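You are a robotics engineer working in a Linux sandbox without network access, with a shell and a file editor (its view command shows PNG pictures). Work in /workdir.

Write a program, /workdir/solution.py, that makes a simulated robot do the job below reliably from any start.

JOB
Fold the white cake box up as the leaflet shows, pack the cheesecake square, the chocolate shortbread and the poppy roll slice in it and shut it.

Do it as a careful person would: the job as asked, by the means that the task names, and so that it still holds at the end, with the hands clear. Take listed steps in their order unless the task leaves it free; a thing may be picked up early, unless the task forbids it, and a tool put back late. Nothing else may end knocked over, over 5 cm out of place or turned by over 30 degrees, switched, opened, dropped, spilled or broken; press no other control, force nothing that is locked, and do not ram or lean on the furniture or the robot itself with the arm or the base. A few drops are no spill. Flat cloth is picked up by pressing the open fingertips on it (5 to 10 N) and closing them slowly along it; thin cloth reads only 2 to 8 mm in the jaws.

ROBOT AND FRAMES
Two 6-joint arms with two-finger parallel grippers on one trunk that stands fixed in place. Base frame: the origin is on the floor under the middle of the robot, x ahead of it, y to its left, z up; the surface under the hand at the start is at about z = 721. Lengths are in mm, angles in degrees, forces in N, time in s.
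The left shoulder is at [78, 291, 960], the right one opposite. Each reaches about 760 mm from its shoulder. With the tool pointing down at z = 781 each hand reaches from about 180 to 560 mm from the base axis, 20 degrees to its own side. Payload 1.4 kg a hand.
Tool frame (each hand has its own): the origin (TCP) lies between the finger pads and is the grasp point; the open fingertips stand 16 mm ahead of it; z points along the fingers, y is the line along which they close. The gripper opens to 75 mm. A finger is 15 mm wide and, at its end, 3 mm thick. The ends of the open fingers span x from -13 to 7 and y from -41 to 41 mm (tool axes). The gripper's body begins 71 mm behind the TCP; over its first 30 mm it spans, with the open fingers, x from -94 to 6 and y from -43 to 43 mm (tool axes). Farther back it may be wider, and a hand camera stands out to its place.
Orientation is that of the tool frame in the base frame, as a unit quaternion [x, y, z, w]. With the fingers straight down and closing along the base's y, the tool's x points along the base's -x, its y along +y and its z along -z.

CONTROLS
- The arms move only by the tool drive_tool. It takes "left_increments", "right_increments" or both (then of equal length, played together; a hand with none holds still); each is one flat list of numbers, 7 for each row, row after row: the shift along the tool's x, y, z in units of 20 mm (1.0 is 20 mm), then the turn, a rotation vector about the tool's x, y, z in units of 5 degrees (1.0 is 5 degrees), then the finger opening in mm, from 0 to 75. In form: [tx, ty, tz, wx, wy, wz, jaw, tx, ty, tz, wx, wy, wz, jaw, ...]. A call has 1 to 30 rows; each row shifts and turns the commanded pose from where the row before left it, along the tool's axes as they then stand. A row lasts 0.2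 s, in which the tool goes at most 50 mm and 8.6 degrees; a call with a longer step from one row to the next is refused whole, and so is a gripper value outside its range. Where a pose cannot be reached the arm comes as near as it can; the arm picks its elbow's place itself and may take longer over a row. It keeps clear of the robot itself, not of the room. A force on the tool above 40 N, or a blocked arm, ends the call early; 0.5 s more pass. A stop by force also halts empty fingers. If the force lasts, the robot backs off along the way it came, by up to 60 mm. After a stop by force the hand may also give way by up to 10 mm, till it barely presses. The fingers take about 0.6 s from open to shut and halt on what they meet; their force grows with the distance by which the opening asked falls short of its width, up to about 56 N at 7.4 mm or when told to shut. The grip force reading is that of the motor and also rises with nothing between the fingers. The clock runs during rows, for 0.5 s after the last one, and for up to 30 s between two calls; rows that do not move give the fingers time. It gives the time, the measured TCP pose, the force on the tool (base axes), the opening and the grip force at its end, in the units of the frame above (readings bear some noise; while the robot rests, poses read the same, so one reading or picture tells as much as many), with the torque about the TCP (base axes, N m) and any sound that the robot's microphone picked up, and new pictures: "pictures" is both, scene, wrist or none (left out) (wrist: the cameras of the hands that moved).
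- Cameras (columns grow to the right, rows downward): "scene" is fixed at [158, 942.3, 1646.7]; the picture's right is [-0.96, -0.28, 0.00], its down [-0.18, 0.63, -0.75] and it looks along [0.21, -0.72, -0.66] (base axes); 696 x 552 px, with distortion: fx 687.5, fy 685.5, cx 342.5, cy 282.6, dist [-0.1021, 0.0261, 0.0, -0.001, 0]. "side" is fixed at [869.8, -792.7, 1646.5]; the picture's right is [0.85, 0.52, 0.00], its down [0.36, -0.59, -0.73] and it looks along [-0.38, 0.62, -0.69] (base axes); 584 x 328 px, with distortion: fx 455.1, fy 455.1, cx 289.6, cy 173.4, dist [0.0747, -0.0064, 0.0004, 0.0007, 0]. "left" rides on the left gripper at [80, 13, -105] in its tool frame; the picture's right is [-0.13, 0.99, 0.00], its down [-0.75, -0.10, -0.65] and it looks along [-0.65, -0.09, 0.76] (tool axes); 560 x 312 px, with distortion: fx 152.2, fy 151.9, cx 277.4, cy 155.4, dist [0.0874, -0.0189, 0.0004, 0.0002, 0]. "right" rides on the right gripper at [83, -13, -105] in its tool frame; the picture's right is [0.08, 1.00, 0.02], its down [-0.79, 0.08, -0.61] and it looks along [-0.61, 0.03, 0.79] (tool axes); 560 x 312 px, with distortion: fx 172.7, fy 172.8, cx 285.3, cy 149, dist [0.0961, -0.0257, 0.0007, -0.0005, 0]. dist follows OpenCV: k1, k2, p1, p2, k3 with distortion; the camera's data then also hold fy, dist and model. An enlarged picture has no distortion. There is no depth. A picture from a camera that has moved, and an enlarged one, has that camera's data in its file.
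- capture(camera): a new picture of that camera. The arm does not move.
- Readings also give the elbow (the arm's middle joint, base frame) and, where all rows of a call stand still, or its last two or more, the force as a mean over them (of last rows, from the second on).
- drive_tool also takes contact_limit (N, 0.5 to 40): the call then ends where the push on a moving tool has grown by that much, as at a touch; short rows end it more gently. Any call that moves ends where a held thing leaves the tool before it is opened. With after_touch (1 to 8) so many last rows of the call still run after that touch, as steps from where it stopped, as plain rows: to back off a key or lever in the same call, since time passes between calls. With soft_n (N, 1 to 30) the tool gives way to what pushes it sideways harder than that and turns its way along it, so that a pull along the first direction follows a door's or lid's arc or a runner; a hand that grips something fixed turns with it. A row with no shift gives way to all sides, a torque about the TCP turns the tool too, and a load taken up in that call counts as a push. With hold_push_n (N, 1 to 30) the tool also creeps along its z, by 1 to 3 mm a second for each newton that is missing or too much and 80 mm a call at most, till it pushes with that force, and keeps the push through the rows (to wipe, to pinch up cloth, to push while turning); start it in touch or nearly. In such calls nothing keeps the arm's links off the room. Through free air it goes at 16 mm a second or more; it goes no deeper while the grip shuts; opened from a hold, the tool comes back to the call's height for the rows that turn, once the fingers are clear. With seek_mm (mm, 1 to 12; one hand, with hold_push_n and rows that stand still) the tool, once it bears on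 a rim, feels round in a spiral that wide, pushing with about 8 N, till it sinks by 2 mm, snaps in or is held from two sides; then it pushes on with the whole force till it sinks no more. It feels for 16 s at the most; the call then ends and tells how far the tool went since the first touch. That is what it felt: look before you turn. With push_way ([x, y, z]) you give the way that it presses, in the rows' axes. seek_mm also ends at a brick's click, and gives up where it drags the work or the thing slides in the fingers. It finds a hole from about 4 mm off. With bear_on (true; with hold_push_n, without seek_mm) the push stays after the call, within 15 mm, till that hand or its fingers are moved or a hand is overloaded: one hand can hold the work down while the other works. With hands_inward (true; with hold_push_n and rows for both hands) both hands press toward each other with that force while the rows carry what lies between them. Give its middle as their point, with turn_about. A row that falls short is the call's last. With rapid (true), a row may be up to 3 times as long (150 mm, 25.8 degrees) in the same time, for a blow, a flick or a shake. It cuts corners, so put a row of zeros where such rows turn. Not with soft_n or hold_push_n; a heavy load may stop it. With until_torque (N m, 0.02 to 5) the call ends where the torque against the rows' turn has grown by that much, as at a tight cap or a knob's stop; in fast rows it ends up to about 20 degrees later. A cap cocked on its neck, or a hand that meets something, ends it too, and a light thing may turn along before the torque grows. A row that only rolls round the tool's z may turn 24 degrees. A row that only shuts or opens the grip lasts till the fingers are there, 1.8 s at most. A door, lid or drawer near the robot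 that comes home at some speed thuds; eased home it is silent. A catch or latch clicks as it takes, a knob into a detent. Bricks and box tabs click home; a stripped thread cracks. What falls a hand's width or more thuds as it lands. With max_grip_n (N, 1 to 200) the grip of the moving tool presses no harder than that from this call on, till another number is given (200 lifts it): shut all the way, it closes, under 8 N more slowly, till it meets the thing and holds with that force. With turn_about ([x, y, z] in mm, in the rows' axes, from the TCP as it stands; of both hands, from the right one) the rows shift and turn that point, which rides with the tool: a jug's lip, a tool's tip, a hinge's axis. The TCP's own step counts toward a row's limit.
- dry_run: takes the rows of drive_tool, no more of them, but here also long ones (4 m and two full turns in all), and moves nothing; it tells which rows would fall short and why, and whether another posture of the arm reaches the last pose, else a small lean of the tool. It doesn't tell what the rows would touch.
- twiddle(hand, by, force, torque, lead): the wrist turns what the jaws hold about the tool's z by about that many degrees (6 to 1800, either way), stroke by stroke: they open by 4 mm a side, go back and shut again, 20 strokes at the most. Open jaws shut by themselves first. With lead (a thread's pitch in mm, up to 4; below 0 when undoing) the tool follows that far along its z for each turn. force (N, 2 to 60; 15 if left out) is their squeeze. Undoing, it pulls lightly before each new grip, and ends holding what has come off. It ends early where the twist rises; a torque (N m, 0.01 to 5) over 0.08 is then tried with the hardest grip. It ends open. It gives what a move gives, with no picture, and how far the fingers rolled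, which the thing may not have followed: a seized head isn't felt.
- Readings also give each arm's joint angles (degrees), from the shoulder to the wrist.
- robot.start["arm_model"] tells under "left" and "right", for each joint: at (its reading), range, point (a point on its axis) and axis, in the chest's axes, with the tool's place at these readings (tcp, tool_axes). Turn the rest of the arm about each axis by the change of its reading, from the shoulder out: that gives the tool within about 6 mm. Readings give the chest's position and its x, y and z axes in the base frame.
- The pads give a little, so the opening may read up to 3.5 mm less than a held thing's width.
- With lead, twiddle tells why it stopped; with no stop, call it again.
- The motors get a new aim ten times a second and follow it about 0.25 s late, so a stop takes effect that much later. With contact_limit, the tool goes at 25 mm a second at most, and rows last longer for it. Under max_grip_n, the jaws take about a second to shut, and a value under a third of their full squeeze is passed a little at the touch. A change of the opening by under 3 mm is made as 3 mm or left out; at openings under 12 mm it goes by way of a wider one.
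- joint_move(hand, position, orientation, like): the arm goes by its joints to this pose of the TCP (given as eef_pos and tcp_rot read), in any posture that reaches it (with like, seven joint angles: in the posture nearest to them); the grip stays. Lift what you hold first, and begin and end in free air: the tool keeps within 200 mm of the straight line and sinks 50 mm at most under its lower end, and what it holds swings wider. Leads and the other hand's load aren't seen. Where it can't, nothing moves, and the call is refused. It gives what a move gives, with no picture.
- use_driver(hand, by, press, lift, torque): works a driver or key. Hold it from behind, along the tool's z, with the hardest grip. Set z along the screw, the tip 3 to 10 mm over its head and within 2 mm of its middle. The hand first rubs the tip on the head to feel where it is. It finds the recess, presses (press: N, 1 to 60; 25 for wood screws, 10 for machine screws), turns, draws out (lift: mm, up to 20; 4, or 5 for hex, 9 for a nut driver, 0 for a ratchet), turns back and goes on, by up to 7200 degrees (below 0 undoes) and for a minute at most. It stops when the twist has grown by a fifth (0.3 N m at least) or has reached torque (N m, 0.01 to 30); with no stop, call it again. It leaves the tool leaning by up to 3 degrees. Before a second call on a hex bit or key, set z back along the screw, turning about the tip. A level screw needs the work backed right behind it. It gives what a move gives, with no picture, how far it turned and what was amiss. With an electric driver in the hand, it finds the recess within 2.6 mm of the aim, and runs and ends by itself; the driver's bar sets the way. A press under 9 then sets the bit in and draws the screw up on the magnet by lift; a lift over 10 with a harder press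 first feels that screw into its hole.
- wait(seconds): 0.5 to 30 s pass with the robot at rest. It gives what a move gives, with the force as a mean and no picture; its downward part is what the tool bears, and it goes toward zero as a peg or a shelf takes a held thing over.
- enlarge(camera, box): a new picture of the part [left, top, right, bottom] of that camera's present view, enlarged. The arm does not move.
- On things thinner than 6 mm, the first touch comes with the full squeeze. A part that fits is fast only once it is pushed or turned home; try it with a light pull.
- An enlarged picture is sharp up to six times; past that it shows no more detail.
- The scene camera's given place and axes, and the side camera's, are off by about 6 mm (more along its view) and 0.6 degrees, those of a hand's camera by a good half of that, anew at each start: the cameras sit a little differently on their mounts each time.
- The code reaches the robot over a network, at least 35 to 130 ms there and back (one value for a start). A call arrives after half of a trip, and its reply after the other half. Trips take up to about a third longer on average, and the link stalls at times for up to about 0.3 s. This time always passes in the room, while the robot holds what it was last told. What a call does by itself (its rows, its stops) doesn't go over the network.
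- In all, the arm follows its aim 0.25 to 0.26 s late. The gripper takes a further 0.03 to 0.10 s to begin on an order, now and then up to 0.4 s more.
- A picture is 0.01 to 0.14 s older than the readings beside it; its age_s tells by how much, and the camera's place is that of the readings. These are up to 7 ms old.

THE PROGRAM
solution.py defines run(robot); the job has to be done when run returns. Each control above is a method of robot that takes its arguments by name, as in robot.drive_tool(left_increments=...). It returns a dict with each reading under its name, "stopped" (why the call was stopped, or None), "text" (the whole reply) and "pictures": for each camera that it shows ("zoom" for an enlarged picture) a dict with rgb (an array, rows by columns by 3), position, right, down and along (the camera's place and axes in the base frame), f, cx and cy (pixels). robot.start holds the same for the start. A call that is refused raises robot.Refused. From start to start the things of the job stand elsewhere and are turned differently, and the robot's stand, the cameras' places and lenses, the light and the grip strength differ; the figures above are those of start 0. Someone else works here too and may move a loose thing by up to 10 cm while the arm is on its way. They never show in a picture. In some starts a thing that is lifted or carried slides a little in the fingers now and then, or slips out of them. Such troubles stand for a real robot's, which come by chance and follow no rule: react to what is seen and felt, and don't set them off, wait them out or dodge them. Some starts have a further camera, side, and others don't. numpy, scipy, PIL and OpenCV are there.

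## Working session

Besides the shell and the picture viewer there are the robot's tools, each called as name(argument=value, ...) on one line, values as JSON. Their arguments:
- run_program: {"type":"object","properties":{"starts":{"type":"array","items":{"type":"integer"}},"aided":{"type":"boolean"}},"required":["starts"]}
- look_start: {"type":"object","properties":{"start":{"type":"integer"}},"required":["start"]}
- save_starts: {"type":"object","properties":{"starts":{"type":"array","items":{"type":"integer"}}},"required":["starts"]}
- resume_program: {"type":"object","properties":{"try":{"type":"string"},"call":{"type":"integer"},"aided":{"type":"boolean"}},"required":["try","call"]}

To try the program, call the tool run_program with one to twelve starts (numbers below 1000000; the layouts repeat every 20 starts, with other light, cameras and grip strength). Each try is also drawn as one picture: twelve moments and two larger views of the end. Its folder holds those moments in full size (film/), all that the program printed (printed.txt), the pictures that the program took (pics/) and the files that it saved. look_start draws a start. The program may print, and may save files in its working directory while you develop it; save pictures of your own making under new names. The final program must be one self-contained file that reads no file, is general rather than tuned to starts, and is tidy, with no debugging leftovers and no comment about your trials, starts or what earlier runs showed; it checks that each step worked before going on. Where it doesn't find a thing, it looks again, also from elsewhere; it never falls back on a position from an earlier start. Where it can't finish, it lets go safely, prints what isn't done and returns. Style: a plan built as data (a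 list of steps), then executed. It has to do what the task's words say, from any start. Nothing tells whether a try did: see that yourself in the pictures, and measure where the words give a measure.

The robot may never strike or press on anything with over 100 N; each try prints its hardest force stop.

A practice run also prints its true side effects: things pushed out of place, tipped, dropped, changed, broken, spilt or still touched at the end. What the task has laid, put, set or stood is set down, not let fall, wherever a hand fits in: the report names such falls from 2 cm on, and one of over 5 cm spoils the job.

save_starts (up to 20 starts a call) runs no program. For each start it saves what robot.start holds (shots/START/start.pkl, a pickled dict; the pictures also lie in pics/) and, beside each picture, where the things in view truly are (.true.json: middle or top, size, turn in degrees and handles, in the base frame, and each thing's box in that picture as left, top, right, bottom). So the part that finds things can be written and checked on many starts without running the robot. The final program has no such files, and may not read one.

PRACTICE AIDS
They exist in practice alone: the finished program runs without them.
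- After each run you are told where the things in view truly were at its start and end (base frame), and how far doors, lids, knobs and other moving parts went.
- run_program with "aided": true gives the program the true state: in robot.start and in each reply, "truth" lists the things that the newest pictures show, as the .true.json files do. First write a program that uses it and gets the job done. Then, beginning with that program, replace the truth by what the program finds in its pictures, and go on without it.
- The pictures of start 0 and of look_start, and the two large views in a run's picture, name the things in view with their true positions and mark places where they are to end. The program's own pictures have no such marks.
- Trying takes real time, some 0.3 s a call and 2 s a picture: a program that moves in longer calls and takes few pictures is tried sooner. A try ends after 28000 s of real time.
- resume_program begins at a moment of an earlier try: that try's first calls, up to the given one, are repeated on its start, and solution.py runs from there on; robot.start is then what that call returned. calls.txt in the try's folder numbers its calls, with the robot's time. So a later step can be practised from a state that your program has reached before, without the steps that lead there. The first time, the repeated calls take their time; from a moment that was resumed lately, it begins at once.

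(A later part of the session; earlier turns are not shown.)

```bash
cd /workdir && cat src/10_geom.py src/20_arm.py src/30_box.py src/35_room.py
```

```text
import re
from collections import namedtuple
from contextlib import suppress
from copy import copy
from functools import partial
from itertools import combinations, product

import cv2
import numpy as np
from scipy.ndimage import distance_transform_edt, map_coordinates
from scipy.spatial import cKDTree
from scipy.spatial.distance import cdist
from scipy.spatial.transform import Rotation

HANDS = ("left", "right")
X, Y, Z = np.eye(3)


# ---------------------------------------------------------------- geometry

def vec(*a):
    return np.array(a, float)


def unit(v):
    v = np.asarray(v, float)
    return v / (np.linalg.norm(v) or 1.)


def skew(a):
    return np.array([[0, -a[2], a[1]], [a[2], 0, -a[0]], [-a[1], a[0], 0]])


def rot(axis, deg):
    k, t = skew(unit(axis)), np.radians(deg)
    return np.eye(3) + np.sin(t) * k + (1 - np.cos(t)) * k @ k


def spin(axis, angles):
    """Rotation matrices about one unit axis for an array of angles in radians."""
    k, t = skew(axis), np.asarray(angles)[..., None, None]
    return np.eye(3) + np.sin(t) * k + (1 - np.cos(t)) * (k @ k)


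def rotvec(R):
    w = vec(R[2, 1] - R[1, 2], R[0, 2] - R[2, 0], R[1, 0] - R[0, 1]) / 2
    s, c = np.linalg.norm(w), (np.trace(R) - 1) / 2
    if c < -0.99:
        return Rotation.from_matrix(R).as_rotvec()
    return w if s < 1e-9 else w * np.arctan2(s, c) / s


def turn(w):
    """Rotation matrix of a rotation vector in radians."""
    size = np.linalg.norm(w)
    return np.eye(3) if size < 1e-12 else rot(w, np.degrees(size))


def pose(p, R=np.eye(3)):
    T = np.eye(4)
    T[:3, :3], T[:3, 3] = R, p
    return T


def inv(T):
    return pose(-T[:3, :3].T @ T[:3, 3], T[:3, :3].T)


def apply(T, p):
    return np.asarray(p, float) @ T[:3, :3].T + T[:3, 3]


def about(point, R):
    return pose(point - R @ point, R)


def twist(x, centre):
    """Shift x[:3] (mm) and turn x[3:] (degrees) about a centre."""
    return pose(x[:3]) @ about(centre, turn(np.radians(x[3:])))


def blend(A, B, s):
    w = rotvec(B[:3, :3] @ A[:3, :3].T)
    return pose(A[:3, 3] + s * (B[:3, 3] - A[:3, 3]), turn(s * w) @ A[:3, :3])


def apart(A, B):
    """Distance (mm) and angle (degrees) between two poses."""
    return (np.linalg.norm(A[:3, 3] - B[:3, 3]),
            np.degrees(np.linalg.norm(rotvec(B[:3, :3] @ A[:3, :3].T))))


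def sind(deg):
    return np.sin(np.radians(deg))


def cosd(deg):
    return np.cos(np.radians(deg))


def heading(v):
    return np.degrees(np.arctan2(v[1], v[0]))


def wrap(deg, period=360):
    return (deg + period / 2) % period - period / 2


def by_merit(entry):
    return entry[0]


class Failure(Exception):
    """A step that cannot be carried out."""


class Crowded(Failure):
    """A step for which there is no room."""


# ---------------------------------------------------------------- arms

TIP = vec(0, 0, 16)                                 # middle of the shut fingertips
JOINTS = [0, 1, 3, 4, 5, 6]                         # the readings hold one dummy joint
SQUARE = np.radians([0, 0, 90, 0, 90, 0])           # upper arm upright, the rest level
STIFFNESS = vec(80, 80, 80, 10, 10, 10)             # N m / rad
STICTION = np.radians([.29, .66, .48, .46, .53, .44])
BACKLASH = np.radians(.18)
LINK_MASS = vec(0, 1.3, .9, .46, .35, .6)
FREE = np.zeros(6)                                  # no push

# Balls (x, y, z, radius) that fill the gripper with its camera, and one finger.
HAND_BALLS = np.array([(x, y, -80, 19) for x in (-5, -42, -79) for y in (-33, 0, 33)] + [
    (-44, 0, -110, 36), (-44, 0, -140, 34), (-44, 0, -170, 38),
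    (25, 0, -92, 16), (55, 0, -104, 18), (89, -11, -116, 22), (89, 11, -116, 22)], float)
FINGER_BALLS = np.array([(0, 1, 9, 7), (-3, 2, -2, 9), (-18, 2, -8, 8), (-4, 4, -20, 10),
                         (-31, 4, -22, 10), (-45, 6, -36, 9), (-8, 8, -48, 14), (-36, 8, -50, 14),
                         (-59, 8, -48, 12), (-76, 8, -54, 11)], float)
FINGERS, UPPER_ARM = 2 * len(FINGER_BALLS), 4       # how many of an arm's balls, the first and the last

Way = namedtuple("Way", "pose jaw push", defaults=[FREE])


def downward(azimuth, pitch=0.):
    """Fingers down, tool x toward an azimuth, the tips swung that way by a pitch."""
    return rot(Z, azimuth) @ rot(X, 180) @ rot(Y, pitch)


def placed(point, R, at=TIP):
    """The tool pose that has a point of the tool at a point in space."""
    return pose(np.asarray(point, float) - R @ np.asarray(at, float), R)


def wrench(T, *pushes):
    """Force and moment about the fingertips of (tool point, force) pairs."""
    return sum(np.r_[f, np.cross(T[:3, :3] @ (np.asarray(p) - TIP), f)] for p, f in pushes)


def hand_balls(T, jaw):
    """Centres and radii of balls that fill the fingers and the hand; T may be a stack."""
    finger = FINGER_BALLS + [0, jaw / 2, 0, 0]
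    balls = np.r_[finger, finger * [1, -1, 1, 1], HAND_BALLS]
    return balls[:, :3] @ np.swapaxes(T[..., :3, :3], -1, -2) + T[..., None, :3, 3], balls[:, 3]


class Arm:
    """Kinematics of one arm, with the errors between its readings and the truth."""

    # joint offsets (deg), camera shift (mm) and turn (deg), sag of joints 2 to 5 (deg / N m)
    PRIOR = np.r_[0, -.8, np.zeros(10), .09, .04, .3, -.4]
    SPREAD = np.r_[1.2, 1, 1, 2.5, 2, 3, 4, 3, 4, .4, .4, .4, .05, .05, .25, .5]

    def __init__(self, start, name):
        model = start["arm_model"][name]
        self.name = name
        self.side = 1 if name == "left" else -1
        self.low, self.high = np.radians(np.array(model["range"])[JOINTS]).T
        self.q = np.radians(np.array(model["at"])[JOINTS])
        T, p = pose(start["chest position"]), []
        for i, angle in zip(JOINTS, np.degrees(SQUARE - self.q)):
            p.append(apply(T, model["point"][i]))
            T = T @ about(np.array(model["point"][i]), rot(model["axis"][i], angle))
        wrist = vec(p[4][0], p[5][1], p[5][2])
        self.foot = vec(p[0][0], p[0][1], p[1][2])
        self.bones = np.diff([self.foot, p[1], p[2], p[3], wrist, apply(T, model["tcp"])], axis=0)
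        self.bones[:, 1] = 0
        self.errors = self.PRIOR.copy()
        self.way = np.zeros(6)
        self.read(start)
        self.jaw = min(self.width, 75.)
        self.restart(self.reading)

    def restart(self, command):
        """Take a pose as the one that the motors are aiming at."""
        self.command = command
        self.q_goal = self.ik(command)[0]
        self.trim, self.lead = np.zeros((2, 6))
        self.push = FREE

    def read(self, reply):
        self.reading = pose(reply[self.name + "_eef_pos"],
                            Rotation.from_quat(reply[self.name + "_tcp_rot"]).as_matrix())
        q = np.radians(np.array(reply[self.name + "_joint angles"])[JOINTS])
        T, J = self.jacobian(q)
        q = q + np.linalg.pinv(J[:3]) @ (self.reading[:3, 3] - T[:3, 3])
        self.way = np.clip(self.way + (q - self.q) / BACKLASH, -1, 1)
        self.q = q
        self.width = reply[self.name + "_width"]
        self.grip = reply[self.name + "_grasp_force"]

    def links(self, q):
        """Tool pose, and a point and the axis of each joint; q may be a stack."""
        d = np.moveaxis(q - SQUARE, -1, 0)
        axes = (-self.side * Z, Y, Y, Y, self.side * Z, -self.side * X)
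        bones = (*self.bones[:4], np.zeros(3), self.bones[4])
        R, p = np.eye(3), np.broadcast_to(self.foot, q.shape[:-1] + (3,))
        points, lines = [], []
        for axis, bone, angle in zip(axes, bones, d):
            R = R @ spin(axis, angle)
            points.append(p)
            lines.append(R @ axis)
            p = p + R @ bone
        T = np.zeros(q.shape[:-1] + (4, 4))
        T[..., :3, :3], T[..., :3, 3], T[..., 3, 3] = R @ spin(Y, np.pi / 2), p, 1
        return T, np.stack(points, -2), np.stack(lines, -2)

    def fk(self, q):
        return self.links(q)[0]

    def ik(self, T):
        """Joint angles for a pose or a stack of them, and the degrees left to a limit."""
        T = np.asarray(T)
        R = T[..., :3, :3] @ spin(Y, -np.pi / 2)
        w = T[..., :3, 3] - R @ self.bones[4] - self.foot
        swing = np.arctan2(w[..., 1], w[..., 0])
        M = spin(Z, -swing) @ R
        dip = (np.arctan2(-M[..., 2, 0], M[..., 0, 0]) + np.pi / 2) % (2 * np.pi) - np.pi / 2
        shoulder, upper, fore, neck = self.bones[:4, 0] - 1j * self.bones[:4, 2]
        span = np.hypot(w[..., 0], w[..., 1]) - 1j * w[..., 2] - shoulder - neck * np.exp(1j * dip)
        cosine = (abs(span) ** 2 - abs(upper) ** 2 - abs(fore) ** 2) / abs(2 * upper * fore)
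        elbow = np.arccos(np.clip(cosine, -1, .99)) - np.angle(fore / upper)
        lift = np.angle(span / (upper + fore * np.exp(1j * elbow)))
        q = SQUARE + np.stack([-self.side * swing, lift, elbow, dip - lift - elbow,
                               self.side * np.arcsin(np.clip(M[..., 1, 0], -1, 1)),
                               self.side * np.arctan2(M[..., 1, 2], M[..., 1, 1])], -1)
        spare = np.degrees(np.minimum(q - self.low, self.high - q)).min(-1)
        return q, np.minimum(spare, (abs(upper) + abs(fore) - abs(span)) / 2.5)

    def spare(self, poses):
        return self.ik(poses)[1].min()

    def jacobian(self, q, at=np.zeros(3)):
        T, points, axes = self.links(q)
        return T, np.r_[np.cross(axes, apply(T, at) - points).T, axes.T]

    def weight(self, q):
        """Torque of gravity at each joint."""
        T, p, axes = self.links(q)
        centres = np.array([p[0], *(p[1:4] + p[2:5]) / 2, *apply(T, [[-44, 0, -131], [-40, 0, -90]])])
        mass = np.cumsum(LINK_MASS[::-1])[::-1]
        lever = np.cumsum((LINK_MASS[:, None] * centres)[::-1], 0)[::-1] - mass[:, None] * p
        return 9.81e-3 * (lever[:, 0] * axes[:, 1] - lever[:, 1] * axes[:, 0])

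    def bend(self, q, way=0., errors=None, push=FREE):
        """True joint angles less the read ones."""
        errors = self.errors if errors is None else errors
        load = self.weight(q)
        sag = np.r_[0, errors[12:16], 0] * load
        if push.any():
            torque = self.jacobian(q, TIP)[1].T @ push / 1000
            load, sag = load - torque, sag - vec(.04, .04, .04, .2, .2, .2) * torque
        return np.radians(errors[:6] + sag) + BACKLASH * np.clip(load / .05 - way, -1, 1)

    @property
    def pose(self):
        """Where the tool truly is."""
        return self.fk(self.q + self.bend(self.q, self.way, push=self.push))

    @property
    def goal(self):
        """Where the tool was last sent."""
        return self.fk(self.q_goal + self.bend(self.q_goal, push=self.push))

    def balls(self, q, jaw):
        """Centres and radii of balls that fill fingers, hand and arm; q may be a stack."""
        T, p, axes = self.links(q)
        centres, radii = hand_balls(T, jaw)
        shoulder, elbow, neck, wrist = (p[..., i:i + 1, :] for i in (1, 2, 3, 4))
        crook = elbow + .24 * np.cross(neck - elbow, axes[..., 2:3, :])
        s = np.linspace(0, 1, 6)[:, None]
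        return (np.concatenate([centres, wrist + 48 * self.side * axes[..., 4:5, :],
                                crook + s * (neck - crook), elbow + s[:UPPER_ARM] * (shoulder - elbow)], -2),
                np.r_[radii, 38, [40] * 6, [45] * UPPER_ARM])

    def aim(self, way):
        """The commanded pose that takes the hand to a true pose, where it gives a push."""
        q, spare = self.ik(way.pose)
        if spare < 0:
            note("out of reach", self.name, float(spare), np.degrees(q))
        q = np.clip(q, self.low, self.high)
        q = q - self.bend(q - self.bend(q), push=way.push)
        self.lead = np.clip(self.lead + (q - self.q_goal) / np.radians(.15), -1, 1)
        self.q_goal, self.push, self.jaw = q, way.push, float(np.clip(way.jaw, 0, 75))
        give = self.jacobian(q, TIP)[1].T @ way.push / 1000 / STIFFNESS
        aim = np.clip(q + give + self.trim + .85 * STICTION * self.lead,
                      self.low + [.03, .03, .33, .03, .03, .03], self.high - .03)
        return self.fk(aim)


# ---------------------------------------------------------------- the box

Panel = namedtuple("Panel", "parent hinge axis outline")
Edges = namedtuple("Edges", "panel point out cut")
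CARD = 1.6                                          # thickness
WALL = 52.                                          # height of the walls
ENDS = {1: "far", -1: "near"}


def cut_blank():
    """The blank in its own frame: x across, y toward the front wall, z out of the base."""
    def both(*half):
        return [*half, *((-x, y) for x, y in half[::-1])]

    parts = {
        "base": (None, (0, 0), X, both((86, -89.6), (86, 89.6))),
        "front wall": ("base", (0, 89.6), X, both((86.8, 89.6), (86.8, 141.7))),
        "wall top": ("front wall", (0, 141.7), X, both((83.7, 141.7), (83.7, 146.4))),
        "inner wall": ("wall top", (0, 146.4), X, both(
            (83.6, 146.4), (80.8, 196.6), (66, 196.6), (64, 198.6), (31.5, 198.6), (29.5, 196.6))),
        "back wall": ("base", (0, -89.6), -X, both((86, -141.6), (86, -89.6))),
        "lid": ("back wall", (0, -141.6), -X, both((82.7, -313.6), (82.7, -141.6))),
        "flap": ("lid", (0, -313.6), -X, both((66.7, -358.6), (78.5, -313.6)))}
    for g, end in ENDS.items():
        def mirrored(*points):
            return [(g * x, y) for x, y in points][::g]

        parts[end + " side"] = ("base", (86 * g, 0), -g * Y, mirrored(
            (86, -87.1), (138, -87.1), (138, 87.2), (86, 87.2)))
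        parts[end + " front ear"] = (end + " side", (112 * g, 87.2), X, mirrored(
            (88, 87.2), (136.5, 87.2), (136.5, 127), (126.7, 146.6), (88, 146.6)))
        parts[end + " back ear"] = (end + " side", (112 * g, -87.1), -X, mirrored(
            (88, -144), (126.7, -144), (136.5, -124.4), (136.5, -87.1), (88, -87.1)))
        parts[end + " wing"] = ("lid", (82.6 * g, -228), -g * Y, mirrored(
            (82.6, -309), (127.5, -292), (127.5, -196), (119, -178), (110, -164.5),
            (100.5, -154.5), (91.5, -148.5), (82.6, -146.8)))
    return {name: Panel(parent, vec(*hinge, 0), axis, np.array([(*p, 0) for p in outline], float))
            for name, (parent, hinge, axis, outline) in parts.items()}


def fill(outline, step):
    """Points spread over a flat outline and along its rim."""
    shape = np.float32(outline[:, :2])
    low, high = shape.min(0), shape.max(0)
    grid = product(*(np.arange(a + step / 2, b, step) for a, b in zip(low, high)))
    inner = [(x, y, 0) for x, y in grid if cv2.pointPolygonTest(shape, (float(x), float(y)), False) > 0]
    rim = [np.linspace(a, b, int(np.linalg.norm(b - a) / step) + 1, endpoint=False)
           for a, b in zip(outline, np.roll(outline, -1, 0))]
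    return np.vstack(rim + inner)


def panel_at(points):
    """The number of the panel at some points of the flat blank, or -1."""
    cell = np.clip(np.rint(2 * (points[..., :2] + 400)), 0, len(CHART) - 1).astype(int)
    return CHART[cell[..., 1], cell[..., 0]]


def chart_blank():
    chart = np.full((1600, 1600), -1, np.int16)
    for k, panel in enumerate(PANELS.values()):
        cv2.fillPoly(chart, [np.int32(np.rint(2 * (panel.outline[:, :2] + 400)))], k)
    return chart


def trace_edges(step=5.):
    """Points on the cut edges and creases: panel, place, outward direction, whether cut."""
    found = []
    for k, panel in enumerate(PANELS.values()):
        for a, b in zip(panel.outline, np.roll(panel.outline, -1, 0)):
            out, n = np.cross(unit(b - a), Z), int(np.linalg.norm(b - a) / step)
            for p in a + (np.arange(n)[:, None] + .5) / max(n, 1) * (b - a):
                beside = NAMES[panel_at(p + .7 * out)] if panel_at(p + .7 * out) >= 0 else ""
                if not beside or PANELS[beside].parent != NAMES[k]:
                    found.append((k, p, out, beside != panel.parent))
    return Edges(*map(np.array, zip(*found)))


def family(name):
    """A panel and all that hang on it."""
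    return [name] + [n for child, panel in PANELS.items() if panel.parent == name for n in family(child)]


def width_of(name):
    """Distance from a panel's crease to its free edge."""
    panel = PANELS[name]
    return ((panel.outline - panel.hinge) @ np.cross(Z, panel.axis)).max()


PANELS = cut_blank()
NAMES = list(PANELS)
CHART = chart_blank()
EDGES = trace_edges()
SPECKS = {name: fill(panel.outline, 12) for name, panel in PANELS.items()}


class Box:
    """Where the box is and how far each crease is folded (degrees)."""

    def __init__(self, T, folds=None):
        self.T = T
        self.folds = dict.fromkeys(PANELS, 0.) if folds is None else dict(folds)
        self.frames = {"base": T}

    def folded(self, folds):
        return Box(self.T, {**self.folds, **folds})

    def legs(self, *stops):
        """For each of some sets of folds, the shapes on the way to it, ten degrees apart."""
        legs, box = [], self
        for folds in stops:
            n = 1 + int(max(abs(angle - box.folds[name]) for name, angle in folds.items()) / 10)
            legs.append([box.folded({name: box.folds[name] + k / n * (angle - box.folds[name])
                                     for name, angle in folds.items()}) for k in range(n + 1)])
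            box = legs[-1][-1]
        return legs

    def moved(self, T):
        return Box(T, self.folds)

    def frame(self, name):
        """What takes a panel from the flat blank to its place in the room."""
        if name not in self.frames:
            panel = PANELS[name]
            self.frames[name] = self.frame(panel.parent) @ about(panel.hinge, rot(panel.axis, self.folds[name]))
        return self.frames[name]

    def at(self, name, x, y, z=0.):
        return apply(self.frame(name), [x, y, z])

    def cloud(self, names=NAMES):
        return np.vstack([apply(self.frame(name), SPECKS[name]) for name in names])

    def sight(self, eye, points):
        """How far each point lies behind each panel as seen from an eye; nan beside the panel."""
        frames = np.array([inv(self.frame(name)) for name in PANELS])
        a = (frames[:, :3, :3] @ eye + frames[:, :3, 3])[:, None]
        rays = (points - eye) @ np.swapaxes(frames[:, :3, :3], 1, 2)
        t = -a[..., 2] / (rays[..., 2] + 1e-9)
        hit = (t > 0) & (panel_at(a + t[..., None] * rays) == np.arange(len(frames))[:, None])
        return np.where(hit, (1 - t) * np.linalg.norm(points - eye, axis=1), np.nan)


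FLAT = Box(np.eye(4))
LATCHED = dict.fromkeys([*family("front wall"), "far side", "far front ear", "near side", "near front ear"], 90)




# ---------------------------------------------------------------- the room

CELL = 4.                                           # millimetres to a cell of the table's map
GROUND = np.stack(np.meshgrid(np.arange(0, 860, CELL), np.arange(-700, 760, CELL), [0.], indexing="ij"), -1)[:, :, 0]
LEVELS = np.arange(0, 400, 8.)
SHELF = vec(-200, -440, 795), vec(168, 440, 925)    # what the arms must leave to the robot's body
CHEST = 112.                                        # how far ahead the hands must stay at any height


def cells(points):
    """The map's indices under some points."""
    index = np.clip(np.rint((points - GROUND[0, 0])[..., :2] / CELL), 0, np.array(GROUND.shape[:2]) - 1)
    return tuple(np.moveaxis(index.astype(int), -1, 0))


def disc(radius):
    return cv2.getStructuringElement(cv2.MORPH_ELLIPSE, (2 * int(radius) + 1,) * 2)


def around(point):
    """Each cell's distance from a point."""
    return np.linalg.norm((GROUND - point)[..., :2], axis=-1)


def from_shelf(points):
    return np.linalg.norm(points - np.clip(points, *SHELF), axis=-1)


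def from_body(arm, q, jaw):
    """An arm's distance from the robot's body as the robot reckons it, by its readings; q may be a stack."""
    p, r = arm.balls(q - np.radians(arm.errors[:6]), jaw)
    hand = FINGERS + len(HAND_BALLS)
    return np.minimum((from_shelf(p) - r)[..., :-UPPER_ARM].min(-1), (p[..., 0] - r - CHEST)[..., :hand].min(-1))


class Room:
    """The table's height, each cell's distance from its near edge, and what stands on it."""

    def __init__(self, table, depth=GROUND[..., 0], heights=None):
        self.table, self.depth = table, depth
        self.distances = np.full((1, 1, 1), 99.) if heights is None else distance_transform_edt(
            LEVELS >= heights[..., None], (CELL, CELL, LEVELS[1]))

    def from_things(self, points):
        index = (points - GROUND[0, 0] - self.table * Z) / (CELL, CELL, LEVELS[1])
        return map_coordinates(self.distances, np.moveaxis(index, -1, 0), order=1, mode="nearest")
```

```bash
cd /workdir && cat src/40_rig.py src/58_hands.py
```

```text
# ---------------------------------------------------------------- moving

ARM_GAP = 18.                                       # least room between the two arms


def gap(a, b):
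    """Least distance between two sets of balls."""
    (p, r), (q, s) = a, b
    p, q = p.reshape(-1, 3), q.reshape(-1, 3)
    return (cdist(p, q) - np.resize(r, len(p))[:, None] - np.resize(s, len(q))).min()


def raised(T, height):
    return pose(height * Z) @ T


def backed(T, distance):
    return T @ pose(-distance * Z)


class Rig:
    """Moves the two arms by true poses."""

    def __init__(self, robot):
        self.robot = robot
        self.reply = robot.start
        self.arms = {h: Arm(robot.start, h) for h in HANDS}
        self.heard = ""
        self.room = Room(721.)
        self.clutter = cKDTree(np.zeros((1, 3)))
        self.random = np.random.default_rng(0)
        self.chosen, self.shunned = [], []          # postures in use, and those that have led to a mishap

    def other(self, hand):
        return HANDS[hand == "left"]

    def take(self, reply):
        self.reply = reply
        self.heard += reply.get("heard") or ""
        for arm in self.arms.values():
            arm.read(reply)

    def wait(self, seconds):
        self.take(self.robot.wait(seconds=seconds))

    def rows(self, paths):
        """The drive rows of {hand: [Way, ...]}, and the entry that each row belongs to."""
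        rows, entries = {h: [] for h in paths}, []
        for i in range(max(map(len, paths.values()))):
            aims = {h: self.arms[h].aim(p[min(i, len(p) - 1)]) for h, p in paths.items()}
            n = 1 + int(max(max(apart(self.arms[h].command, T) / vec(45, 8)) for h, T in aims.items()))
            entries += [i] * n
            for h, T in aims.items():
                arm = self.arms[h]
                stops = [blend(arm.command, T, k / n) for k in range(n + 1)]
                for A, B in zip(stops, stops[1:]):
                    step = inv(A) @ B
                    rows[h].append([*step[:3, 3] / 20, *np.degrees(rotvec(step[:3, :3])) / 5, arm.jaw])
                arm.command = T
        return rows, entries

    def play(self, paths, slips=3, **options):
        """Drive the hands along their ways; the card may slip in the fingers so many times."""
        resting = {h: [Way(arm.goal, arm.jaw, arm.push)] for h, arm in self.arms.items()}
        rows, entries = self.rows(paths)
        for i in range(0, len(entries), 30):
            try:
                self.take(self.robot.drive_tool(**options, **{
                    h + "_increments": [float(x) for r in rows[h][i:i + 30] for x in r] for h in rows}))
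            except self.robot.Refused as refusal:
                self.anchor()
                raise Failure(refusal) from None
            trace(self, paths)
            why = self.reply["stopped"] or any("out of reach" in key for key in self.reply) and "out of reach"
            if why:
                self.anchor()
                row = re.search(r"row (\d+)", why)
                if "held thing" not in why or not slips:
                    raise Failure(why)
                k = entries[min(i + (int(row[1]) if row else 30), len(entries)) - 1]
                return self.play({**resting, **{h: p[min(k, len(p) - 1):] for h, p in paths.items()}},
                                 slips - 1, **options)

    def anchor(self):
        """Make sure of the poses that the motors aim at, since rows only add to them."""
        for hand, arm in self.arms.items():
            for shift in ([0, 0, 0], [10, 0, 10], [25, 15 * arm.side, 25]):
                T = pose(shift) @ arm.reading
                try:
                    self.take(self.robot.joint_move(hand=hand, position=T[:3, 3].tolist(),
                                                    orientation=Rotation.from_matrix(T[:3, :3]).as_quat().tolist()))
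                    break
                except self.robot.Refused:
                    T = arm.reading
            arm.restart(T)

    def line(self, hand, *goals, jaw=None, push=FREE, step=20., swing=5., after=None):
        """Rows along straight lines through the goals; the push changes gradually."""
        arm = self.arms[hand]
        at, opening, now = after or Way(arm.goal, arm.jaw, arm.push)
        poses, rows = [], []
        for goal in goals:
            n = 1 + int(max(apart(at, goal) / vec(step, swing)))
            poses += [blend(at, goal, (k + 1) / n) for k in range(n)]
            at = goal
        while poses or np.linalg.norm(push - now) > 1e-6:
            now = push + (now - push) * max(0, 1 - 3 / (np.linalg.norm((push - now)[:3]) + 1e-9))
            rows.append(Way(poses.pop(0) if poses else at, opening if jaw is None else jaw, now))
        return rows

    def move(self, hand, *goals, **how):
        return self.play({hand: self.line(hand, *goals, **how)})

    def follow(self, hand, *knots, step=8., swing=4.):
        """Go through some ways, with pose and opening changing together."""
        arm = self.arms[hand]
        rows = []
        for a, b in zip((Way(arm.goal, arm.jaw, arm.push), *knots), knots):
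            n = 1 + int(max(*apart(a.pose, b.pose) / vec(step, swing), abs(b.jaw - a.jaw) / 14))
            rows += [Way(blend(a.pose, b.pose, s), a.jaw + s * (b.jaw - a.jaw), a.push + s * (b.push - a.push))
                     for s in np.arange(1, n + 1) / n]
        self.play({hand: rows})

    def jaws(self, hand, opening, **options):
        arm = self.arms[hand]
        rows = 2 + int(abs(opening - arm.width) / 25)
        return self.play({hand: [Way(arm.goal, opening, arm.push)] * rows}, **options)

    def settle(self, hand, tolerance=1.5, tries=2):
        """Take out what friction has left of the way to the goal."""
        arm = self.arms[hand]
        for _ in range(tries):
            if np.linalg.norm(apply(arm.pose, TIP) - apply(arm.goal, TIP)) < tolerance:
                break
            e = arm.q_goal + arm.bend(arm.q_goal) - arm.q - arm.bend(arm.q, arm.way)
            matters = np.abs(e) * np.linalg.norm(arm.jacobian(arm.q, TIP)[1][:3], axis=0) > .6
            arm.trim = arm.trim + np.where(matters, e, 0)
            arm.lead = np.where(matters & (e * arm.lead < 0), .6 * np.sign(e), arm.lead)
            self.play({hand: [Way(arm.goal, arm.jaw, arm.push)]})
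        arm.trim = np.zeros(6)

    def sweep(self, hand, poses, jaw):
        """The balls of an arm at each of some poses."""
        arm = self.arms[hand]
        return arm.balls(arm.ik(poses)[0], jaw)

    def body(self, hand):
        arm = self.arms[hand]
        return arm.balls(np.array([arm.q, arm.ik(arm.command)[0]]), arm.width)

    def gaps(self, hand, q, jaw):
        """An arm's distance from the other arm, from the robot's body and from all else."""
        p, r = self.arms[hand].balls(q, jaw)
        free = np.min([p[..., 2] - self.room.table, self.room.from_things(p),
                       self.clutter.query(p, distance_upper_bound=100)[0]], 0)
        return vec(gap((p, r), self.body(self.other(hand))), from_body(self.arms[hand], q, jaw).min(), (free - r).min())

    def route(self, hand, goal):
        """Joint angles along a free way to a pose, or None."""
        arm, here, random = self.arms[hand], self.arms[hand].goal, self.random
        gaps = partial(self.gaps, hand, jaw=max(arm.width, arm.jaw))
        wanted = np.minimum(gaps(arm.ik([here, goal])[0]) - 2, vec(ARM_GAP + 15, 15, 22))
        tries = [[]] + [[raised(T, max(0, top - T[2, 3])) for T in (here, goal)]
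                        for top in max(here[2, 3], goal[2, 3]) + vec(0, 30, 60, 100, 150)]
        for k in range(240):
            shift = random.normal(size=3) * (20 + k / 3) + vec(0, arm.side * k / 3, 40)
            via = pose(shift) @ blend(here, goal, random.uniform())
            tries.append([[via], [raised(here, 50), via, raised(goal, 50)],
                          [pose(shift) @ here, pose(shift) @ goal]][k % 3])
        best, shortfall = None, 8
        for poses in tries:
            knots, spare = arm.ik([here, *poses, goal])
            if shortfall > 0 and (spare[1:-1] > 4).all():
                q = np.vstack([np.linspace(a, b, 2 + int(np.abs((b - a) / np.radians([2, 2, 2, 3, 3, 4])).max()))[1:]
                               for a, b in zip(knots, knots[1:])])
                if (lack := (wanted - gaps(q)).max()) < shortfall:
                    best, shortfall = q, lack
        return best

    def travel(self, hand, goal, jaw=None):
        """Go through free air; the other arm makes room where it has to."""
        arm = self.arms[hand]
        if gap(self.sweep(hand, [goal], 75), self.body(self.other(hand))) < ARM_GAP - 5:
            self.park(self.other(hand))
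        q = self.route(hand, goal)
        if q is None and not self.arms[self.other(hand)].push.any():
            self.park(self.other(hand))
            q = self.route(hand, goal)
        if q is None:
            raise Failure(f"the {hand} hand has no free way")
        ways = [Way(T, arm.jaw, FREE) for T in arm.fk(q[1::2])]
        return self.play({hand: ways + [Way(goal, arm.jaw if jaw is None else jaw, FREE)] * 2})

    def park(self, hand):
        arm = self.arms[hand]
        for x, y, z in ((200, 40, 190), (180, 0, 230), (160, 90, 200)):
            goal = placed(vec(*arm.foot[:2], self.room.table) + [x, arm.side * y, z], downward(180 - 25 * arm.side, -10))
            if max(apart(arm.goal, goal)) < 3:
                return
            q = self.route(hand, goal)
            if q is not None:
                return self.play({hand: [Way(T, arm.jaw, FREE) for T in (*arm.fk(q[1::2]), goal)]})
        raise Failure(f"the {hand} hand cannot get out of the way")

    def retreat(self):
        """Let go of everything and draw the hands back."""
        for hand, arm in self.arms.items():
            T, holding = arm.goal, arm.grip > 2 and arm.width > .6
            with suppress(Failure):
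                self.play({hand: [Way(T, arm.width + 18 * holding)] * 3}, max_grip_n=200)
            with suppress(Failure):
                if T[2, 3] < self.room.table + 85:
                    self.move(hand, raised(backed(T, 12), 12), raised(backed(T, 20), 60), step=12)


# ---------------------------------------------------------------- handling the box

HEEL = -6.                                          # tool x of the fingertip's blunt corner
SCANT, AMPLE, PLENTY = 3., 8., 12.                  # merits: degrees or millimetres to spare
HANDY = vec(370, 0, 0), vec(0, -130, 0)             # the handiest place, and the box's point for it

# A way to do something; the hand comes in by the first pose. Its merit counts only up to a ceiling.
Option = namedtuple("Option", "hand poses jaw detail ceiling", defaults=[PLENTY])


class Handler:
    """Chooses hands and postures, holds the box and moves it to where the work can be done."""

    def __init__(self, rig, eyes):
        self.rig, self.eyes = rig, eyes

    @property
    def box(self):
        return self.eyes.box

    def ranked(self, options, shift, least):
        """The options that can be carried out after a shift as (merit, option, balls), the best first."""
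        room, found = self.rig.room, []
        for hand, arm in self.rig.arms.items():
            own = [(i, option) for i, option in enumerate(options) if option.hand == hand]
            if not own:
                continue
            size = max(len(option.poses) for _, option in own)
            q, spare = arm.ik(shift @ np.array([np.resize(option.poses, (size, 4, 4)) for _, option in own]))
            reached = np.flatnonzero(spare.min(1) > least)
            p, r = arm.balls(q[reached], own[0][1].jaw)
            over = p[..., 2] - r - room.table
            over[..., :FINGERS] = np.where(over < 4, room.depth[cells(p)], PLENTY)[..., :FINGERS]
            free = np.minimum(np.minimum(over, 5 + (room.from_things(p) - r) / 2).min((1, 2)),
                              from_body(arm, q[reached], own[0][1].jaw).min(1))
            for k, merit, centres in zip(reached, np.minimum(free, spare[reached].min(1)), p):
                rank, option = own[k]
                blame = self.rig.shunned.count((hand, option.detail))
                found.append((min(merit, option.ceiling) - 2 * blame - 1e-4 * rank, option, (centres, r)))
        return sorted((f for f in found if f[0] > least), key=by_merit, reverse=True)

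    def choose(self, lists, swept, origin, T, least):
        """The best merit with the box at T, and an option of each list for it.

        One hand does the first list's part and the other hand all the rest. The card sweeps some points."""
        rankings, best = [], (least, None)
        leeway = from_shelf(apply(T @ inv(origin), swept)).min(initial=PLENTY)
        for options in lists:
            rankings.append(leeway > least and self.ranked(options, T @ inv(origin), least))
            if not rankings[-1]:
                return best
        for merit, lead, balls in rankings[0][:25]:
            merit, chosen = min(merit, leeway), [lead]
            for ranking in rankings[1:]:
                partner = best[0], None
                for worth, option, others in ranking:
                    if min(merit, worth) <= partner[0]:
                        break
                    if option.hand != lead.hand:
                        worth = min(merit, worth, 5 + (gap(balls, others) - ARM_GAP) / 2)
                        partner = max(partner, (worth, option), key=by_merit)
                merit = partner[0]
                chosen.append(partner[1])
            best = max(best, (merit, chosen), key=by_merit)
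        return best

    def plan_view(self):
        """The points of the box in its own frame, with the lid also laid back."""
        return apply(inv(self.box.T), np.r_[self.box.cloud(), self.box.folded({"back wall": 0}).cloud()])

    def places(self):
        """Some free places for the box, the handiest first."""
        room, here, shape = self.rig.room, self.box.T, self.plan_view()
        inside = cv2.erode(np.uint8(footprint(apply(here, shape))), disc(2))
        rim = shape[inside[cells(apply(here, shape))] == 0][::2]
        steps = self.rig.random.normal(size=(4000, 3)) * np.linspace(.1, 1.3, 4000)[:, None]
        yaw = heading(here[:3, 0])
        turns = spin(Z, np.radians(yaw - wrap(yaw, 180) + 14 * steps[:, 2]))
        spots = HANDY[0] + steps * (45, 75, 0) + here[2, 3] * Z - turns @ HANDY[1]
        points = rim @ np.swapaxes(turns, 1, 2) + spots[:, None]
        leeway = room.from_things(points).min(1)
        free = ((from_shelf(points) > 5) & ((points[..., 0] > 135) | (room.depth[cells(points)] > 0))).all(1)
        free = np.flatnonzero(free & (leeway > 5) & (room.depth[cells(spots)] > 80) & (room.depth[cells(points.mean(1))] > 60))
        free = free[np.argsort((np.linalg.norm(steps, axis=1) - np.minimum(leeway, 25) / 30)[free])]
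        return [pose(spots[k], turns[k]) for k in free[np.unique(np.int32(np.linspace(0, .99, 150) ** 2 * len(free)))[:len(free)]]]

    def path_to(self, place):
        """A path along the table on which the box pushes nothing, or None."""
        here, shape = self.box.T, self.plan_view()

        def touching(T):
            return (self.rig.room.from_things(apply(T, shape)) < 2).sum()

        for bow in (0, 20, 40):
            path = [pose(-bow * np.sin(np.pi * s) * X) @ blend(here, place, s) for s in np.linspace(0, 1, 8)[1:]]
            if max(map(touching, path)) <= touching(here):
                return path

    def better(self, rate, least):
        """A move of the box to a place where rate(place, least) finds more room, or None."""
        move = None
        for enough in AMPLE + vec(3, 0, -1, -1, -2, -2, -3, -3):
            if move and least > enough or not move and least > enough + 1.5:
                break
            for place in self.places():
                worth, way = rate(place, least)
                path = way and self.path_to(place)
                mover = path and self.mover(path)
                if mover:
                    move, least = mover, worth
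                    if worth > max(enough, AMPLE):
                        break
        note("better", least)
        return move

    def arrange(self, rate, moves=3):
        """Move the box till there is ample room for some work; gives what is chosen for it."""
        for moves_left in range(moves, -1, -1):
            merit, choice = rate(self.box.T, SCANT)
            move = merit < AMPLE and moves_left and self.better(rate, merit + 1.5 * bool(choice))
            if not move:
                break
            move()
            note("move", merit, xyw(self.box)[[0, 1, 3]].round())
            self.eyes.look()
        if not choice:
            raise Crowded("there is no room for it")
        note("merit", merit)
        return choice

    def approach(self, chosen, origin):
        """Bring the hands to their first poses and look; gives the options for where the box then is."""
        rig, before = self.rig, self.box.T
        rig.chosen = [(option.hand, option.detail) for option in chosen]
        if len(chosen) == 1:
            rig.park(rig.other(chosen[0].hand))
        for hand, poses, jaw, *_ in chosen[1::-1]:
            rig.travel(hand, before @ inv(origin) @ poses[0], jaw)
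        self.eyes.look()
        if (apart(before, self.box.T) > vec(15, 5)).any():
            raise Failure("the box has moved")
        return [option._replace(poses=self.box.T @ inv(origin) @ np.array(option.poses)) for option in chosen]

    def prepare(self, *lists, shapes=()):
        """Get box and hands ready for an option of each list, with room for the box to take some shapes."""
        origin, swept = self.box.T, np.vstack([np.zeros((0, 3)), *(shape.cloud() for shape in shapes)])
        chosen = self.arrange(partial(self.choose, [list(options) for options in lists], swept, origin))
        note("chosen", [(o.hand, o.detail) for o in chosen])
        return self.approach(chosen, origin)

    def standing(self, box, but=()):
        """The points of the card that are off the table."""
        cloud = box.cloud([name for name in NAMES if name not in but])
        return np.r_[cloud[cloud[:, 2] > self.rig.room.table + 12], np.zeros((1, 3))]

    def clear(self, options, margin, but=()):
        """The options that bring the hand in clear of the panels that stand up; the clearer the better."""
        standing = cKDTree(self.standing(self.box, but))
        for option in options:
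            p, r = hand_balls(np.array(option.poses[:3]), option.jaw)
            spare = (standing.query(p, distance_upper_bound=70)[0] - r).min() - margin
            if spare > 0:
                yield option._replace(ceiling=min(option.ceiling, AMPLE - 1 + spare / 2.5))

    def holds(self, spots, jaw=50, height=75, but=()):
        """Ways to press the open fingertips on one of some flat spots of the box."""
        return self.clear((Option(hand, [raised(T, height), T], jaw, (spot, azimuth, pitch))
                           for spot, hand, pitch, azimuth in product(spots, HANDS, (-15, 0, -30, -45, 15), range(0, 360, 20))
                           for T in [self.box.T @ placed([*spot, CARD / 2], downward(azimuth, pitch),
                                                         (HEEL * np.sign(pitch), 0, 16))]), 8, but)

    def hold(self, option, force=12.):
        hand, (_, T, *_), *_ = option
        self.rig.move(hand, raised(T, 12), raised(T, 4), raised(T, -2))
        self.rig.move(hand, T, push=wrench(T, (TIP, -force * Z)))

    def let_go(self, option):
        T = self.rig.arms[option.hand].goal
        self.rig.move(option.hand, T)
        self.rig.move(option.hand, raised(T, 8), raised(T, 75))

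    def edge_frame(self, name, along, way, pitch):
        """A frame (x outward, z up) on a crease that lies on the table, and a tool's turn across it.

        Along is the place on the panel's straight edge, from -1 to 1."""
        panel = PANELS[name]
        out = np.cross(Z, panel.axis)
        a, b = (p for p in panel.outline if (p - panel.hinge) @ out > width_of(name) - .1)
        spot = (a + b) / 2 + along * (b - a) / 2 - width_of(name) * out
        return self.box.T @ pose(spot, rot(Z, heading(out))), downward(90 * way, pitch)

    def handles(self, names, leans, lift, places=(0, .55, -.55)):
        """Ways to take a standing wall from above, lift the box by it and lean it as given."""
        options = []
        for name, pitch, along, hand, way in product(names, (0, -15, 15, -30, -42), places, HANDS, (1, -1)):
            H, R = self.edge_frame(name, along, way, pitch)
            out = WALL * cosd(min(90, self.box.folds[name] + leans[0])) / 2
            frames = [H @ pose(np.zeros(3), rot(Y, lean)) for lean in leans]
            held = [F @ placed([0, 0, 18], R) for F in frames]
            coming = [frames[0] @ placed([out, 0, z], R) for z in (73, 18)]
            options.append(Option(hand, [*coming, *held, raised(held[0], lift)], 44, (name, pitch, along, way)))
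        return self.clear(options, 0)

    def seize(self, option):
        hand, (_, first, T, *_), jaw, *_ = option
        self.rig.move(hand, first, step=14)
        self.rig.play({hand: [Way(blend(first, T, s), jaw * (1 - s)) for s in (.3, .6, 1, 1, 1)]})

    def release(self, option):
        hand, (above, first, *_), jaw, *_ = option
        T = self.rig.arms[hand].goal
        self.rig.move(hand, T)
        self.rig.play({hand: [Way(blend(T, first, s), jaw * s) for s in (.3, .6, 1, 1)]})
        self.rig.move(hand, above)

    def mover(self, path):
        """A way to get the box along a path: by a wall if one stands, else under the fingertips."""
        walls = [name for name in ("front wall", "near side", "far side") if self.box.folds[name] > 80]
        if walls:
            options = self.handles(walls, [0], 3)
        else:
            options = self.holds([(0, y) for y in (-50, 0, -115, 50, -200)], 75)
        shifts = [T @ inv(self.box.T) for T in path[::-3]]
        found = self.ranked([o._replace(poses=[*o.poses, *(shift @ T for shift in shifts for T in o.poses)])
                             for o in options], np.eye(4), SCANT)
        return found and partial(self.carry if walls else self.slide, found[0][1], path)

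    def slide(self, planned, path):
        option, = self.approach([planned], self.box.T)
        track = [T @ inv(self.box.T) @ option.poses[1] for T in path]
        self.hold(option, 7)
        self.rig.move(option.hand, *track, step=10, swing=2,
                      push=wrench(track[-1], (TIP, 2.5 * unit((track[-1] - track[-2])[:3, 3]) - 7 * Z)))
        self.eyes.believe(self.box.moved(path[-1]))
        self.let_go(option)

    def carry(self, planned, path):
        option, = self.approach([planned], self.box.T)
        track = [T @ inv(self.box.T) @ option.poses for T in path]
        self.seize(option)
        self.rig.move(option.hand, *(poses[3] for poses in (option.poses, *track)), track[-1][2], step=10, swing=2)
        self.eyes.believe(self.box.moved(path[-1]))
        self.release(option._replace(poses=track[-1]))
```

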